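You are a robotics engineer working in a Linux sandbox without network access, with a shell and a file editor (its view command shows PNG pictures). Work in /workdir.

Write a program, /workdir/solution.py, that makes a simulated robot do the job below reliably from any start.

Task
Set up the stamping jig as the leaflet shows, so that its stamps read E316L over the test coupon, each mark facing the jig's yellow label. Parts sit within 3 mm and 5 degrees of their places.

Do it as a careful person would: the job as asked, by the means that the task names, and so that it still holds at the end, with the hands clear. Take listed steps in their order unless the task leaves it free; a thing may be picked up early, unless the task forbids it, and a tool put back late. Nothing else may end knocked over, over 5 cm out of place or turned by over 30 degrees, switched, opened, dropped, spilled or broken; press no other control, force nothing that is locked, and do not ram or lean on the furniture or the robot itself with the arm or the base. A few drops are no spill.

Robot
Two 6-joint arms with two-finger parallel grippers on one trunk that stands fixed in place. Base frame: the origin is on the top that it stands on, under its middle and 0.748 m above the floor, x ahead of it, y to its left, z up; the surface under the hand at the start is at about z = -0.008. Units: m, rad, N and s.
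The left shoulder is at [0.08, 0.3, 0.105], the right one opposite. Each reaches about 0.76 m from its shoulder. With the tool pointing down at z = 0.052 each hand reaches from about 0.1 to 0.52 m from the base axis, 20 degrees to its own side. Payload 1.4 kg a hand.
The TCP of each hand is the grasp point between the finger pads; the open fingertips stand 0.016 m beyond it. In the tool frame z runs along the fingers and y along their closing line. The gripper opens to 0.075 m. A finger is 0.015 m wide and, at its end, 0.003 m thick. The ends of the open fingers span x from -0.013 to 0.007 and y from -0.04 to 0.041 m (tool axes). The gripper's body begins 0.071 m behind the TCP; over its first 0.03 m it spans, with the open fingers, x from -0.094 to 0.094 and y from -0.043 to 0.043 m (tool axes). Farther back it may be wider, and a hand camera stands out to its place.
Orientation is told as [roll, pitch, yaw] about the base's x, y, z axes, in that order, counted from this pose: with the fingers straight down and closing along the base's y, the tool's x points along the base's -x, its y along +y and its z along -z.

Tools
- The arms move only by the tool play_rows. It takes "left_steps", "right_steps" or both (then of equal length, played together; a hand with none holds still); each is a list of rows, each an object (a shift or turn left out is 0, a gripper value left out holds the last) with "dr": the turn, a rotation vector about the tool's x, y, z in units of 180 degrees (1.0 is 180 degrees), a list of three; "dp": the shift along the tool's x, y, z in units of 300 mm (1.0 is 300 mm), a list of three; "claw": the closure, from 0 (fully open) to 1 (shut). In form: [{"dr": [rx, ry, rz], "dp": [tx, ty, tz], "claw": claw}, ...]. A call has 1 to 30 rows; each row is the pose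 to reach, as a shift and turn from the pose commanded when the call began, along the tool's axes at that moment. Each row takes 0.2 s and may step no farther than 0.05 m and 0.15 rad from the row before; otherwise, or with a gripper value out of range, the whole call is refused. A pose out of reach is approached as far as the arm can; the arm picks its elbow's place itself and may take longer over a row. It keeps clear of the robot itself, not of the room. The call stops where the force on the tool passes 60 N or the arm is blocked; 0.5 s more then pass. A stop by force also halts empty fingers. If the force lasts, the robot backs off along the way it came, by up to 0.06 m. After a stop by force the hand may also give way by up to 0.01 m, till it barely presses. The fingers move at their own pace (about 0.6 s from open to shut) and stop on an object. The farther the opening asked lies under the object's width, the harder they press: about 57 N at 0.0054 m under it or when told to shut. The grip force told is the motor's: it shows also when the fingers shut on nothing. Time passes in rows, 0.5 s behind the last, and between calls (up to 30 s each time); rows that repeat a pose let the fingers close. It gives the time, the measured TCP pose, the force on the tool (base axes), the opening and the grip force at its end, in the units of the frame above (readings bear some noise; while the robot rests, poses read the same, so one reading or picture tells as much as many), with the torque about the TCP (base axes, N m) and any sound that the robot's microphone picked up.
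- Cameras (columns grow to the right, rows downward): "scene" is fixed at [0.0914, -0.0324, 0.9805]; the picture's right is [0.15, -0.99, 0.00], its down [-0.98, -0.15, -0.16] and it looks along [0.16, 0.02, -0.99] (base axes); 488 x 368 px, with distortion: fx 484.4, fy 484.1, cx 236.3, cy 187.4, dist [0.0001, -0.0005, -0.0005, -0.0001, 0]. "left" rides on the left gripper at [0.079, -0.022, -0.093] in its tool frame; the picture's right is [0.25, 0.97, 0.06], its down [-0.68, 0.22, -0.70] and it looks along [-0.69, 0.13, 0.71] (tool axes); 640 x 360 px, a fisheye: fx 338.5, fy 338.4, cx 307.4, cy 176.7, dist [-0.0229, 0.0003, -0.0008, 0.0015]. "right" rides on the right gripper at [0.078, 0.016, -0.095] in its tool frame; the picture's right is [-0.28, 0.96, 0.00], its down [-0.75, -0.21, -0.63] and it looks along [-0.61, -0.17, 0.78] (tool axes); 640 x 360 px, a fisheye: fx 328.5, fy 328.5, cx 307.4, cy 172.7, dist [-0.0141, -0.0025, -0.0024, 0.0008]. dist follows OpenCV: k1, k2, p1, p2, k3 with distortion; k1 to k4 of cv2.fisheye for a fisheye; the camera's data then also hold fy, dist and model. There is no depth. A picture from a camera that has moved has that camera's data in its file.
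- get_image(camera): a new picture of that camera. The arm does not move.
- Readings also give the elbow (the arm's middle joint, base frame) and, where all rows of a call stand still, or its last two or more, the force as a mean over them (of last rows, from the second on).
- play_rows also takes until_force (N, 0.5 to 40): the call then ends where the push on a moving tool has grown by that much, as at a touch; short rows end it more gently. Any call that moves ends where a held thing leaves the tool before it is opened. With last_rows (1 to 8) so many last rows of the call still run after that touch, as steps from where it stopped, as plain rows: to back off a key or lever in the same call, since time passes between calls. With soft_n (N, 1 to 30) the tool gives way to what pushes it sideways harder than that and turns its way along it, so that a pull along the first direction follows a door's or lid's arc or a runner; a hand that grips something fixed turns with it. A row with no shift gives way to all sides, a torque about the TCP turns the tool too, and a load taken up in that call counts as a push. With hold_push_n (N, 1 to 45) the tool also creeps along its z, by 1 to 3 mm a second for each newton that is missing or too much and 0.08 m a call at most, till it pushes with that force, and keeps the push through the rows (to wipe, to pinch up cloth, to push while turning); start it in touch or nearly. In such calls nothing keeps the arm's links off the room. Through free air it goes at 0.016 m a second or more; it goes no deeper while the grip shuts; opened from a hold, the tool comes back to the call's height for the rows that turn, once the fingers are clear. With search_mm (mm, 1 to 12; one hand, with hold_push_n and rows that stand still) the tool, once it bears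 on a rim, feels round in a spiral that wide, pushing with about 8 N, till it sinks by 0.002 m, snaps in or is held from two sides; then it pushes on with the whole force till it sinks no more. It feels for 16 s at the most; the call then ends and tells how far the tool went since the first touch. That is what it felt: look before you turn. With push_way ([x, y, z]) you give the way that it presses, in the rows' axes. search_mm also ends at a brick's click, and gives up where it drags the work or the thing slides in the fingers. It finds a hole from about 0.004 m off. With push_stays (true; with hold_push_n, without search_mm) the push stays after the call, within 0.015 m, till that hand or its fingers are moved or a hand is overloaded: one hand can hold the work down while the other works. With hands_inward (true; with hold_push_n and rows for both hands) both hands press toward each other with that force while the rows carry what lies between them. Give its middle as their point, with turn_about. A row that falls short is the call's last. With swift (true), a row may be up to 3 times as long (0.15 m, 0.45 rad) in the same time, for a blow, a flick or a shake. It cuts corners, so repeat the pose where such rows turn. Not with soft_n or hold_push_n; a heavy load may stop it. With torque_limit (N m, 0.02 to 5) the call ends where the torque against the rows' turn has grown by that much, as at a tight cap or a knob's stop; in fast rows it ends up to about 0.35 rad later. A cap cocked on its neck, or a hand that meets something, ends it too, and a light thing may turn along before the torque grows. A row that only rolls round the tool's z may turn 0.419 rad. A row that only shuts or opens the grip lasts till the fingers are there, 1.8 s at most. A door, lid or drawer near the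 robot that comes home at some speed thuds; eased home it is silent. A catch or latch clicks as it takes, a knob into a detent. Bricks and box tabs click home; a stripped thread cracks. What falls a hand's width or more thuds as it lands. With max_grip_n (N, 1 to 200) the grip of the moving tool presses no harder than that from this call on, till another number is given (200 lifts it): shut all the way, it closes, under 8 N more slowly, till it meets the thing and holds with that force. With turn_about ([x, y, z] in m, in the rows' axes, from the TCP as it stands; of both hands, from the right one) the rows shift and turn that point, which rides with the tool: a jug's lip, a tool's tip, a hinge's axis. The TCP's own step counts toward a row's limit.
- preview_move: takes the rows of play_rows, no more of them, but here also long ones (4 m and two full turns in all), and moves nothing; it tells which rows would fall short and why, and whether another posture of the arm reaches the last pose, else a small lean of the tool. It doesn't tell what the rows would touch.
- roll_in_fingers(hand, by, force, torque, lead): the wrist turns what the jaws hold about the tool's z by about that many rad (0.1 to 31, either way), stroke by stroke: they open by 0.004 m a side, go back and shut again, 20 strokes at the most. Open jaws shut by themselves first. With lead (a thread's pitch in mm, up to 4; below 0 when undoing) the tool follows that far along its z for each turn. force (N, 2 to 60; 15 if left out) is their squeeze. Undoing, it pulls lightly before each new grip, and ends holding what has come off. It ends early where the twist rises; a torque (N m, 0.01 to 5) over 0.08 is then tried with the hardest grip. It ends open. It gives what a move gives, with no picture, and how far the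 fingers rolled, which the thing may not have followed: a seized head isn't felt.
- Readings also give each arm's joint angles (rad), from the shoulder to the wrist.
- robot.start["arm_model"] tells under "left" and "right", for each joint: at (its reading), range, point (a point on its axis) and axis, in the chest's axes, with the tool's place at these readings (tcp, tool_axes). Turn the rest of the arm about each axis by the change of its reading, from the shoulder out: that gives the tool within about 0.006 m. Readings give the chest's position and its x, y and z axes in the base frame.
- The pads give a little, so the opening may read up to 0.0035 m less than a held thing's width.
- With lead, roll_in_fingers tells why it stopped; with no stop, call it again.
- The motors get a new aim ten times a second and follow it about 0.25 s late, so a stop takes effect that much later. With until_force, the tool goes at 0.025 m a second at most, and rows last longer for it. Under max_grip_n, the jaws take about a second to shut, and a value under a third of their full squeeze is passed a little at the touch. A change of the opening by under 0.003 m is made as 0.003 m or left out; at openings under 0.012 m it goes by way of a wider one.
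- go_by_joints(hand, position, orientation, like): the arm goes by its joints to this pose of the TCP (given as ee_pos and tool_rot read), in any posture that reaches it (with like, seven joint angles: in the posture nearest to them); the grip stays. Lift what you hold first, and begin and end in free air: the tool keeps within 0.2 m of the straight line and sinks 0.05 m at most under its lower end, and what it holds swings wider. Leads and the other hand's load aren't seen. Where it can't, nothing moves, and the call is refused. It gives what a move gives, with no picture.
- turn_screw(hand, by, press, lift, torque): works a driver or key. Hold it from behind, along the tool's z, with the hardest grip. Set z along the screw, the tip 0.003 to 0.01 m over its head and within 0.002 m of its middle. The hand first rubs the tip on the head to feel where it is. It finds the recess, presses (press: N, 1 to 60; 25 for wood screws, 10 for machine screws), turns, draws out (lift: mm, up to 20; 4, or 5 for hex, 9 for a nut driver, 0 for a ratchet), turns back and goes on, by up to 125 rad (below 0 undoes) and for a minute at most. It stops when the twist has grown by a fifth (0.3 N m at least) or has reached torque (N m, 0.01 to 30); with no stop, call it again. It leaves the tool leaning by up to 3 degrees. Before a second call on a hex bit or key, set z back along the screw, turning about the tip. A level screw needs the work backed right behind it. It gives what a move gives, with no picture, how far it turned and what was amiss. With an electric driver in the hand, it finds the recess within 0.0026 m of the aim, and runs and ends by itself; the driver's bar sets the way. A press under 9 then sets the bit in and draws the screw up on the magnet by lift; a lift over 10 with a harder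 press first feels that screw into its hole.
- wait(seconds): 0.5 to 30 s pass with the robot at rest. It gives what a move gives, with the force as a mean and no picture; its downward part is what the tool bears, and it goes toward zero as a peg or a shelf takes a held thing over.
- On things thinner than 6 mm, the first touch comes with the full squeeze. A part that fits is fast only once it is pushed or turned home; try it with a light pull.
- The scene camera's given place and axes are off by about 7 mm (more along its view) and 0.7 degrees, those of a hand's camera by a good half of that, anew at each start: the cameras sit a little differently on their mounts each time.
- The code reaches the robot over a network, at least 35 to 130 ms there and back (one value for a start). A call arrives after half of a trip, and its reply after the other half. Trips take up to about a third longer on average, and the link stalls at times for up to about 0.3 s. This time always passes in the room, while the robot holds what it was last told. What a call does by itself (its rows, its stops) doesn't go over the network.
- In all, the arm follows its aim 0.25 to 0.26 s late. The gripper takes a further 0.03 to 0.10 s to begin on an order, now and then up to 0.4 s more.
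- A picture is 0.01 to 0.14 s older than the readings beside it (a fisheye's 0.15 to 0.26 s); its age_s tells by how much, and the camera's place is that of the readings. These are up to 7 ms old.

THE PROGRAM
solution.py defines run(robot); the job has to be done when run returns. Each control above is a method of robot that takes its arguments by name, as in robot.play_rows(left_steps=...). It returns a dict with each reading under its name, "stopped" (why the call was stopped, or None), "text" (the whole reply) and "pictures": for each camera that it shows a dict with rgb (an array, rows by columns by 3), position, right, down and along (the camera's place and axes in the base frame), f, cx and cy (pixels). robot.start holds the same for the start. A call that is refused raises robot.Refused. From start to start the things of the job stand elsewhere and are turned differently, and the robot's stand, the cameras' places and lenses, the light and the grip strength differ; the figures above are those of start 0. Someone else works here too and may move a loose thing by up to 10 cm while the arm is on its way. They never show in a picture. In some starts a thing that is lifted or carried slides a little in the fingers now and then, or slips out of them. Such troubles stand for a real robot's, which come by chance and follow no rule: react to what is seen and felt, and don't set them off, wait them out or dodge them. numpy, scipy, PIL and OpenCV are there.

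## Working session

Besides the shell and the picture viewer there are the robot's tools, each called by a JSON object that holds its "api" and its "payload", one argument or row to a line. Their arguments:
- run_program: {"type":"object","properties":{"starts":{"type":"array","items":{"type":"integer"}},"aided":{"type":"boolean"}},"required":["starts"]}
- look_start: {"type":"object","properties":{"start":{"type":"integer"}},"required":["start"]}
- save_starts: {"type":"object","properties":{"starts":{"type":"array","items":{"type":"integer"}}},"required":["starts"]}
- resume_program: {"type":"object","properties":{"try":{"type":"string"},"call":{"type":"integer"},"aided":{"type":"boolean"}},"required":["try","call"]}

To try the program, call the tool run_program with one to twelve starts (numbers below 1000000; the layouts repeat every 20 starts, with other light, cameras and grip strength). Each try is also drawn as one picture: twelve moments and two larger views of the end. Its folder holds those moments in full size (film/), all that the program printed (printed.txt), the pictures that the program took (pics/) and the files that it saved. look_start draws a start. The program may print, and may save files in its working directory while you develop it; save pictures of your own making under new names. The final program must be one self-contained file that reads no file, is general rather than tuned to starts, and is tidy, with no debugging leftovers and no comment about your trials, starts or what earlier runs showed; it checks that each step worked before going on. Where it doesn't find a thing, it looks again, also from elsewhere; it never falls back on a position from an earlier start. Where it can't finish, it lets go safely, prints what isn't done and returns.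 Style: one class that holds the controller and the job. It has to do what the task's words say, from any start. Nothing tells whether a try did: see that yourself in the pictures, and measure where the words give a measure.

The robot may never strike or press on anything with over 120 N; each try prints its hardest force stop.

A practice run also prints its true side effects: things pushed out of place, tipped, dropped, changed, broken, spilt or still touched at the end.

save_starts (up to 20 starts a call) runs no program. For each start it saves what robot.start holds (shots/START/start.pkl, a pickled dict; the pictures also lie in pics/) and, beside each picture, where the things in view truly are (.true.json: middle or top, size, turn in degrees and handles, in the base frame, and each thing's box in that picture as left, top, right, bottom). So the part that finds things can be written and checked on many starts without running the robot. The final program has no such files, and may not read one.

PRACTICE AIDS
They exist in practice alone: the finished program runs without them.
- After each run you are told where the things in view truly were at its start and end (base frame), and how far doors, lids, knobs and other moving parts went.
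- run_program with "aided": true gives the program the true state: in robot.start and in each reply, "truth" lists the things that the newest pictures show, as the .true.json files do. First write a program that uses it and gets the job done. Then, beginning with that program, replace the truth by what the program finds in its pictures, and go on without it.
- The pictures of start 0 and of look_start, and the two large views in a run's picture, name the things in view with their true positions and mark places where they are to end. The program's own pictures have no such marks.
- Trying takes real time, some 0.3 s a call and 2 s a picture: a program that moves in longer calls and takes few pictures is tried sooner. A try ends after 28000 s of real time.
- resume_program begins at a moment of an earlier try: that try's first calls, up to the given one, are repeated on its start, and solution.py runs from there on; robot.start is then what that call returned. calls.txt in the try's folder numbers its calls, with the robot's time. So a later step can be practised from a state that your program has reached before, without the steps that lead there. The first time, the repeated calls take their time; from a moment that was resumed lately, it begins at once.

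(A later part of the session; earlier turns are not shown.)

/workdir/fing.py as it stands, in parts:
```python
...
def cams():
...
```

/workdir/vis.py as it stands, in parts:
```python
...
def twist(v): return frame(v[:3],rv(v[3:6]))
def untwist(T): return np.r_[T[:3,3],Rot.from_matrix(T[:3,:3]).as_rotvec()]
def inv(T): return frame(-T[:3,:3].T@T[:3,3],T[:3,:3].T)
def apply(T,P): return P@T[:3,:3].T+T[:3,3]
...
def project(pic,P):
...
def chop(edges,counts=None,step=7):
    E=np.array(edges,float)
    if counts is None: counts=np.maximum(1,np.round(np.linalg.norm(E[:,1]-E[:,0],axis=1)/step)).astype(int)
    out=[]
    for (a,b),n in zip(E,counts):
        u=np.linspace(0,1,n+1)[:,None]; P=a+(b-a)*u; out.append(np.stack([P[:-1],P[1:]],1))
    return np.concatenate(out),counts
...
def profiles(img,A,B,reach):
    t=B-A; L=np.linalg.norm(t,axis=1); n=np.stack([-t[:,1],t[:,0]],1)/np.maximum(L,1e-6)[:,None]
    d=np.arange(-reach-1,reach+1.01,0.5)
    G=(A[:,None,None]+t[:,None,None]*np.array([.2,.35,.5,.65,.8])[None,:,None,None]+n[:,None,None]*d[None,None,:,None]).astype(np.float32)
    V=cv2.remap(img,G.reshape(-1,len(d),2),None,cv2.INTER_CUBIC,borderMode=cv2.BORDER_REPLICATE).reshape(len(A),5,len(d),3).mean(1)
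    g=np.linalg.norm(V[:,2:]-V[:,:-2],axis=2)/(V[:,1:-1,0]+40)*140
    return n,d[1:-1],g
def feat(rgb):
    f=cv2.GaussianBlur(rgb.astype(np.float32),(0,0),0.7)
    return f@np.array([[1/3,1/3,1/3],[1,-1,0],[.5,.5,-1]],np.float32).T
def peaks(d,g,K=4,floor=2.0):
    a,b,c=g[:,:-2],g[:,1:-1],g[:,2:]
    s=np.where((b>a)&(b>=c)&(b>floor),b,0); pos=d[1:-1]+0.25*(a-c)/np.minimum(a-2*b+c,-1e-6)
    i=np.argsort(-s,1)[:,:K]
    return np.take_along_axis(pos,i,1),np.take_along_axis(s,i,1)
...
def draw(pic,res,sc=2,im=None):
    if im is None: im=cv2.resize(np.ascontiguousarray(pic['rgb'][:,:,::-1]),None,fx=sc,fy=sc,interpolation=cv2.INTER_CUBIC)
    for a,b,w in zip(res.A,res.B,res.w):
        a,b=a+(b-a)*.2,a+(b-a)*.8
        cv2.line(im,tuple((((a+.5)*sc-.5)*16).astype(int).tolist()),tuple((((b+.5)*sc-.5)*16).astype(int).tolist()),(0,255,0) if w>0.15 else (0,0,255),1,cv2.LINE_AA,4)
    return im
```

View /workdir/tmp/a.png

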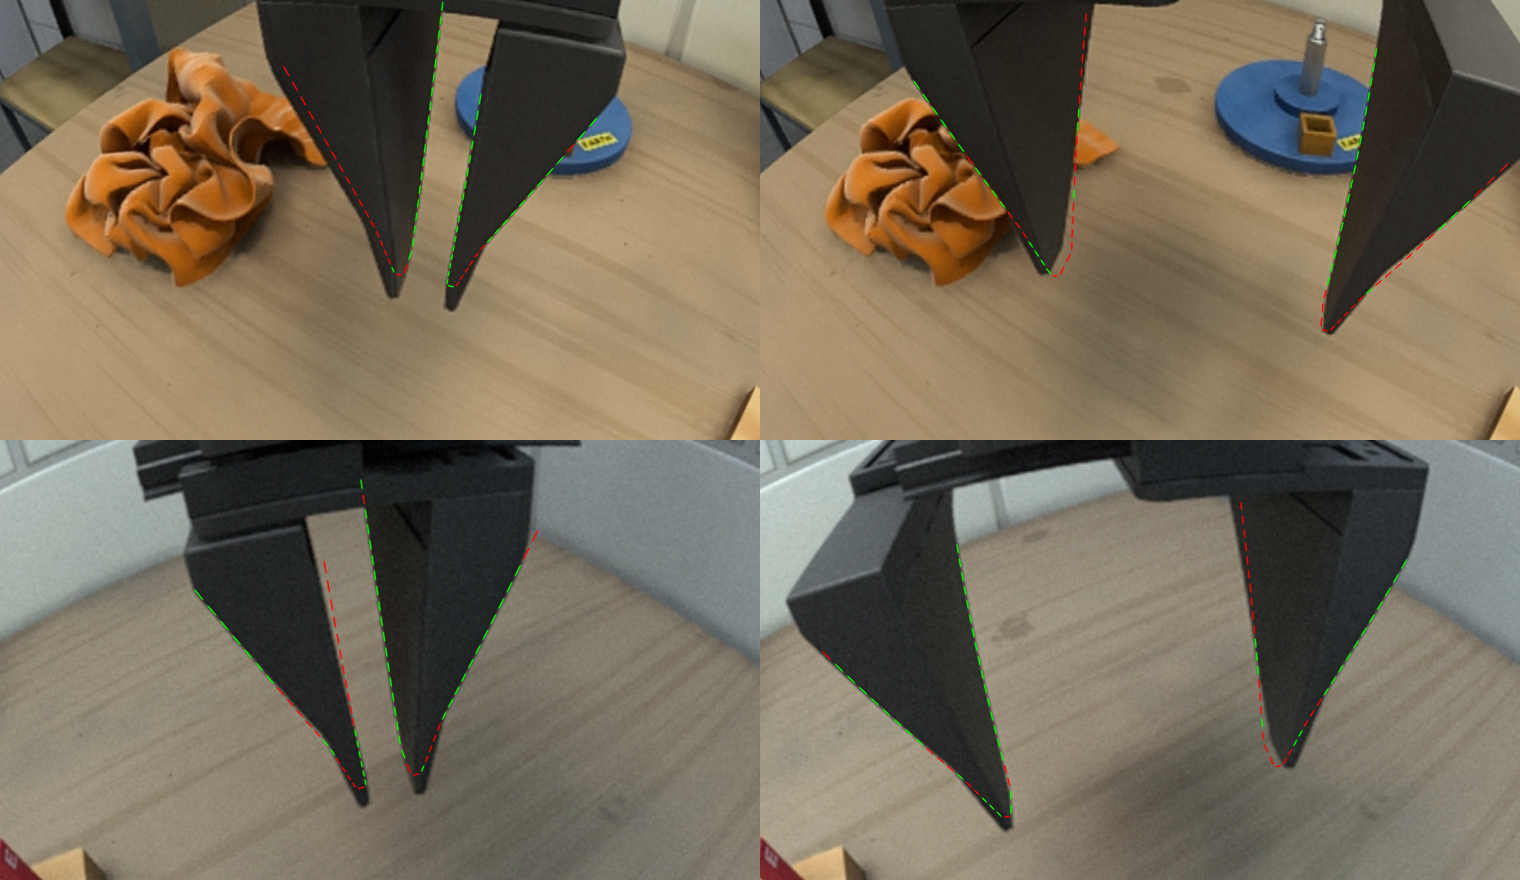

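```bash
cd /workdir; cat > fing2.py <<'E'
from fing import *
base=dict(xa=5,ya=0,ta=2.0,xc=-5,zc=16,xd=7,yd=6,zd=-3,xe=10,ye=21,xf=10,yf=2.5,xg=-40,yg=2)
P={f'{k}{t}':v for k,v in base.items() for t in'nf'}
P['xen']=18;P['xfn']=18;P['xdn']=9
def verts(P,t):
    p=NS(**{k[:-1]:v for k,v in P.items() if k[-1]==t})
    return np.array([(p.xa,p.ya,16),(p.xa,p.ya+p.ta,16),(p.xc,p.ya,p.zc),(p.xd,p.yd,p.zd),(p.xe,p.ye,-42),(p.xf,p.yf,-42),(p.xg,p.yg,-40)])
def model(P,h,w,eye):
    E=[];fl=[]
    for t in'nf':
        s=(1 if t=='n' else -1)*(1 if h=='right' else -1)
        A,B,C,D,Ee,F,G=(verts(P,t)+[0,w*500,0])*[1,s,1]
        E+=[(A,B),(B,D),(D,Ee),(A,F),(A,C),(C,G)]
        d=s*eye[1]-w*500-3.5; hid=w<0.006
        fl+=[1,1,1,d>2 and not hid,d<-2 and not hid,d<-2 and w>0.02]
    S,n=chop(E,np.array([2,5,9,12,3,14]))
    return S,np.repeat(np.array(fl,bool),n)
C=cams(); keys=list(P)
for c in C:
    c.V=c.V[:6]
    c.img=[feat(np.repeat(np.minimum(p['rgb'].max(2),130)[...,None],3,2)) for p,w in c.V]
    c.img2=[feat(p['rgb']) for p,w in c.V]
hh=np.array([.01]*3+[1e-4]*3)
def step(cs,reach,final=False,upd=True):
    Hs=np.eye(len(keys))*0.3; gs=np.zeros(len(keys)); sub=[]
    for c in cs:
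        Js=[];Ks=[];es=[];sc=[]; eye=inv(c.T)[:3,3]
        for (pic,w),img in zip(c.V,c.img2 if final else c.img):
            S,ok=model(P,c.h,w,eye); M=S.mean(1); U=project(pic,apply(c.T,M)); ok&=(U[:,1]<354)&(U[:,0]>4)&(U[:,0]<635)
            A,B=project(pic,apply(c.T,S[ok,0])),project(pic,apply(c.T,S[ok,1])); M=M[ok];U=U[ok]
            n,d,g=profiles(img,A,B,reach); pos,st=peaks(d,g,floor=4); st=st/(st+10); sig=max(0.7,reach*0.35)
            ww=st/(1+(pos/sig)**2)**2; k=ww.argmax(1); I=np.arange(len(k)); ww=ww[I,k]; sc.append(ww.mean()); ww=np.sqrt(ww)/sig; e=pos[I,k]
            Js.append(np.stack([((project(pic,apply(twist(np.eye(6)[j]*hh[j])@c.T,M))-U)*n).sum(1)/hh[j] for j in range(6)],1)*ww[:,None])
            Ks.append(np.stack([((project(pic,apply(c.T,model({**P,k:P[k]+.01},c.h,w,eye)[0].mean(1)[ok]))-U)*n).sum(1)/.01 for k in keys],1)*ww[:,None] if upd else np.zeros((len(e),len(keys)))); es.append(e*ww)
        pr=1/np.array([3.5,3.5,6,.005,.005,.005]); x=untwist(c.T@inv(c.T0))
        J=np.vstack(Js+[np.diag(pr)]);K=np.vstack(Ks+[np.zeros((6,len(keys)))]);e=np.concatenate(es+[-pr*x]); c.sc=np.mean(sc); c.x=x
        K2=K-J@np.linalg.lstsq(J,K,rcond=None)[0]; Hs+=K2.T@K2; gs+=K2.T@e; sub.append((J,K,e))
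    d=np.linalg.solve(Hs,gs)
    for k,x in zip(keys,d): P[k]+=x
    for c,(J,K,e) in zip(cs,sub): c.T=twist(np.linalg.lstsq(J,e-K@d,rcond=None)[0])@c.T
multi=[c for c in C if len(c.V)>1]
for r in(40,40,30,25,20): step(multi,r,upd=False)
for r in(20,15,12,10,8,6,5,4,4,3): step(multi,r)
print([round(c.sc,2) for c in multi])
for r in(40,40,30,25,20,15,10,7,5,4): step(C,r,upd=False)
good=[c for c in C if c.sc>0.35]; print(len(good))
for r in(4,3,3,2,2,2): step(good,r,True)
print(verts(P,'n').round(2),verts(P,'f').round(2),np.mean([c.sc for c in good]),np.min([c.sc for c in good]))
X=np.array([c.x for c in good]); print(X.mean(0).round(4),X.std(0).round(4))
for c in multi: print(c.s,c.h,(-c.x[:3]).round(1),np.degrees(-c.x[3:]).round(2),round(c.sc,2))
ims=[]
for c in multi[6:8]:
    for pic,w in (c.V[2],c.V[4]):
        S,ok=model(P,c.h,w,inv(c.T)[:3,3]); r=NS(A=project(pic,apply(c.T,S[ok,0])),B=project(pic,apply(c.T,S[ok,1])),w=np.ones(ok.sum()))
        ims.append(draw(pic,r,1.2)[::-1,::-1][:350,60:720])
cv2.imwrite('tmp/a.png',np.vstack([np.hstack(ims[i:i+2]) for i in range(0,len(ims),2)]))
pickle.dump([(c.s,c.h,c.T,c.sc) for c in C],open('tmp/mounts.pkl','wb'))
E
time python3 fing2.py
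```

```text
Traceback (most recent call last):
  File "/workdir/fing2.py", line 42, in <module>
    for r in(40,40,30,25,20): step(multi,r,upd=False)
                              ~~~~^^^^^^^^^^^^^^^^^^^
  File "/workdir/fing2.py", line 29, in step
    S,ok=model(P,c.h,w,eye); M=S.mean(1); U=project(pic,apply(c.T,M)); ok&=(U[:,1]<354)&(U[:,0]>4)&(U[:,0]<635)
         ~~~~~^^^^^^^^^^^^^
  File "/workdir/fing2.py", line 17, in model
    return S,np.repeat(np.array(fl,bool),n)
             ~~~~~~~~~^^^^^^^^^^^^^^^^^^^^^
ValueError: operands could not be broadcast together with shape (12,) (6,)

real	0m2.142s
user	0m1.480s
sys	0m0.760s
```

View /workdir/tmp/a.png

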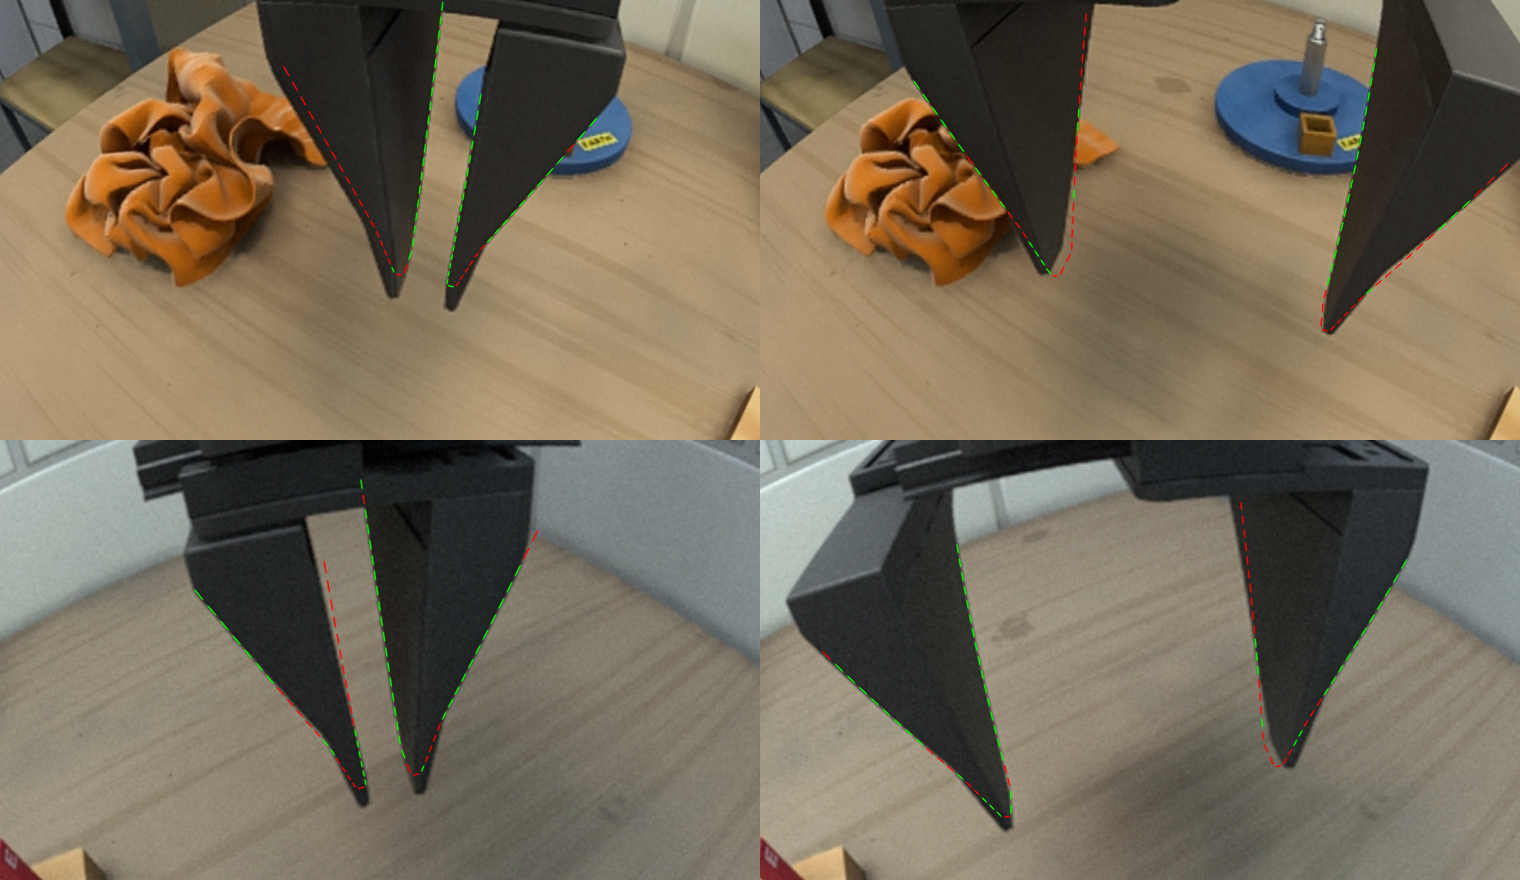

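```bash
cd /workdir; sed -i 's/np.array(\[2,5,9,12,3,14\])/np.array([2,5,9,12,3,14]*2)/' fing2.py; time python3 fing2.py
```

```text
[np.float64(0.52), np.float64(0.54), np.float64(0.53), np.float64(0.58), np.float64(0.46), np.float64(0.58), np.float64(0.57), np.float64(0.53)]
80
[[  5.49  -0.65  16.  ]
 [  5.49   2.19  16.  ]
 [-12.12  -0.65   8.48]
 [  5.67   6.97 -11.26]
 [  5.69  19.81 -42.  ]
 [  6.86   2.16 -42.  ]
 [-55.43   2.15 -40.  ]] [[  5.57   0.62  16.  ]
 [  5.57   3.44  16.  ]
 [ -7.17   0.62  15.27]
 [  5.97   7.9  -11.23]
 [  6.14  20.54 -42.  ]
 [ 10.     2.5  -42.  ]
 [-55.21   3.16 -40.  ]] 0.6381344287903444 0.46572954398817606
[ 0.1647  0.6348 -1.8151 -0.0002 -0.0012 -0.0009] [2.8117 2.6294 4.8194 0.0027 0.0023 0.0037]
0 left [-0.3  4.8 -3.3] [-0.07 -0.19  0.31] 0.54
0 right [ 3.3 -1.4 -3.5] [-0.11  0.18  0.6 ] 0.52
2 left [ 5.2 -4.3  8.8] [ 0.09 -0.04  0.05] 0.53
2 right [ 4.4  6.2 11.7] [-0.04  0.3  -0.2 ] 0.57
5 left [ 3.2  1.  -3. ] [ 0.36 -0.1   0.08] 0.47
5 right [ 3.6 -5.1  4.7] [-0.01 -0.26  0.12] 0.58
9 left [ 2.4  3.2 -0.7] [-0.15 -0.09  0.38] 0.56
9 right [-5.4 -0.5 -1.4] [-0.25  0.13  0.1 ] 0.53
real	0m11.858s
user	0m16.932s
sys	0m0.671s
```

View /workdir/tmp/a.png

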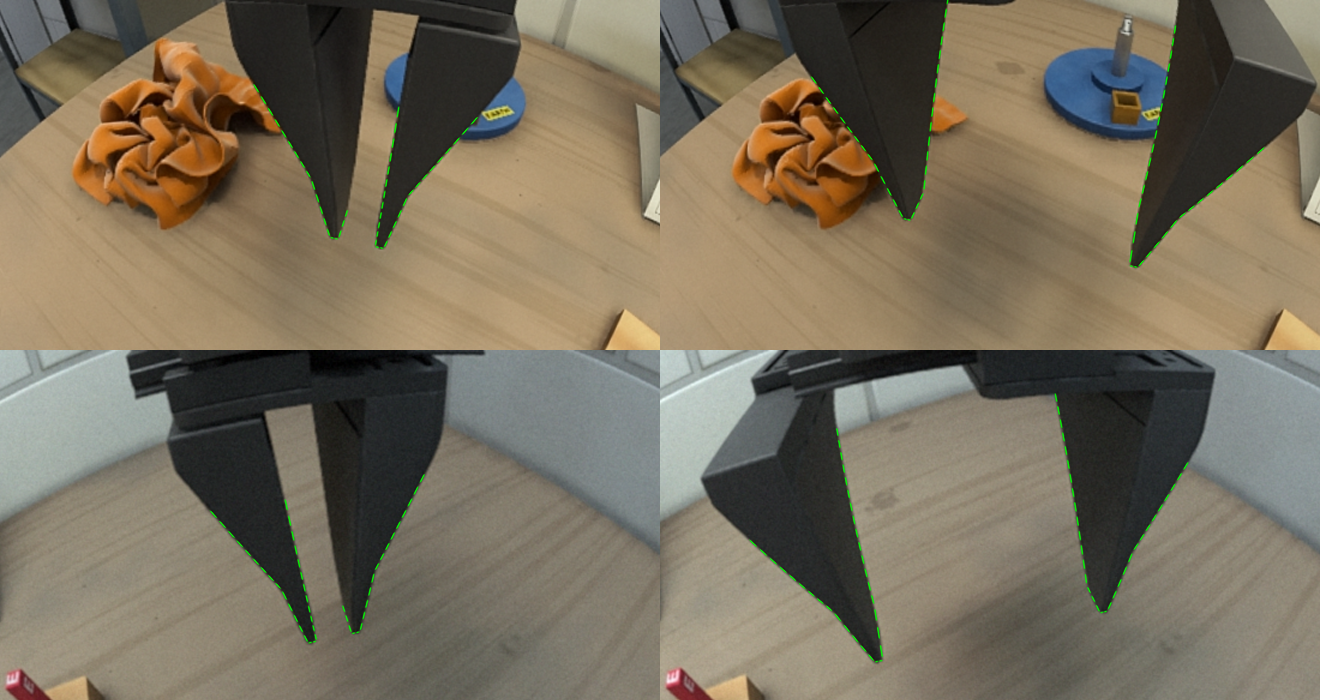

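```bash
cd /workdir; python3 - <<'E'
s=open('fing2.py').read()
s=s.replace("base=dict(xa=5,ya=0,ta=2.0,xc=-5,zc=16,xd=7,yd=6,zd=-3,xe=10,ye=21,xf=10,yf=2.5,xg=-40,yg=2)","base=dict(xa=5.5,ya=0,za=16,ta=2.8,xc=-6,zc=16,xd=5.8,yd=7.4,zd=-11,xe=6,ye=20,xf=7,yf=2.5,xg=-55,yg=2.6)")
s=s.replace("for t in'nf'}\nP['xen']=18;P['xfn']=18;P['xdn']=9","for t in'n'}").replace("if k[-1]==t})","})").replace("(p.xa,p.ya,16),(p.xa,p.ya+p.ta,16)","(p.xa,p.ya,p.za),(p.xa,p.ya+p.ta,p.za)").replace("d<-2 and w>0.02","d<-2 and not hid").replace(",verts(P,'f').round(2)","")
open('fing2.py','w').write(s)
E
python3 fing2.py
```

```text
[np.float64(0.53), np.float64(0.54), np.float64(0.53), np.float64(0.58), np.float64(0.48), np.float64(0.59), np.float64(0.57), np.float64(0.54)]
80
[[  6.53  -0.06  13.78]
 [  6.53   2.7   13.78]
 [ -6.89  -0.06  12.53]
 [  6.62   7.45 -13.15]
 [  6.61  19.52 -42.  ]
 [  7.21   2.56 -42.  ]
 [-53.04   2.56 -40.  ]] 0.6136697132517754 0.46313179079840094
[ 0.167   0.0612  0.1577  0.0001 -0.0011 -0.001 ] [2.8301 2.6364 4.8377 0.0026 0.0022 0.0038]
0 left [-0.6  5.5 -5.3] [-0.09 -0.25  0.39] 0.52
0 right [ 3.5 -0.9 -5.6] [-0.16  0.26  0.54] 0.5
2 left [ 4.9 -3.7  6.8] [ 0.05 -0.12  0.08] 0.51
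2 right [4.7 6.9 9.8] [-0.05  0.3  -0.25] 0.55
5 left [ 2.9  1.6 -5. ] [ 0.32 -0.18  0.12] 0.46
5 right [ 3.9 -4.4  2.8] [-0.05 -0.2   0.07] 0.56
9 left [ 2.3  3.7 -2.7] [-0.18 -0.13  0.43] 0.55
9 right [-5.1  0.1 -3.3] [-0.29  0.22  0.06] 0.51
```

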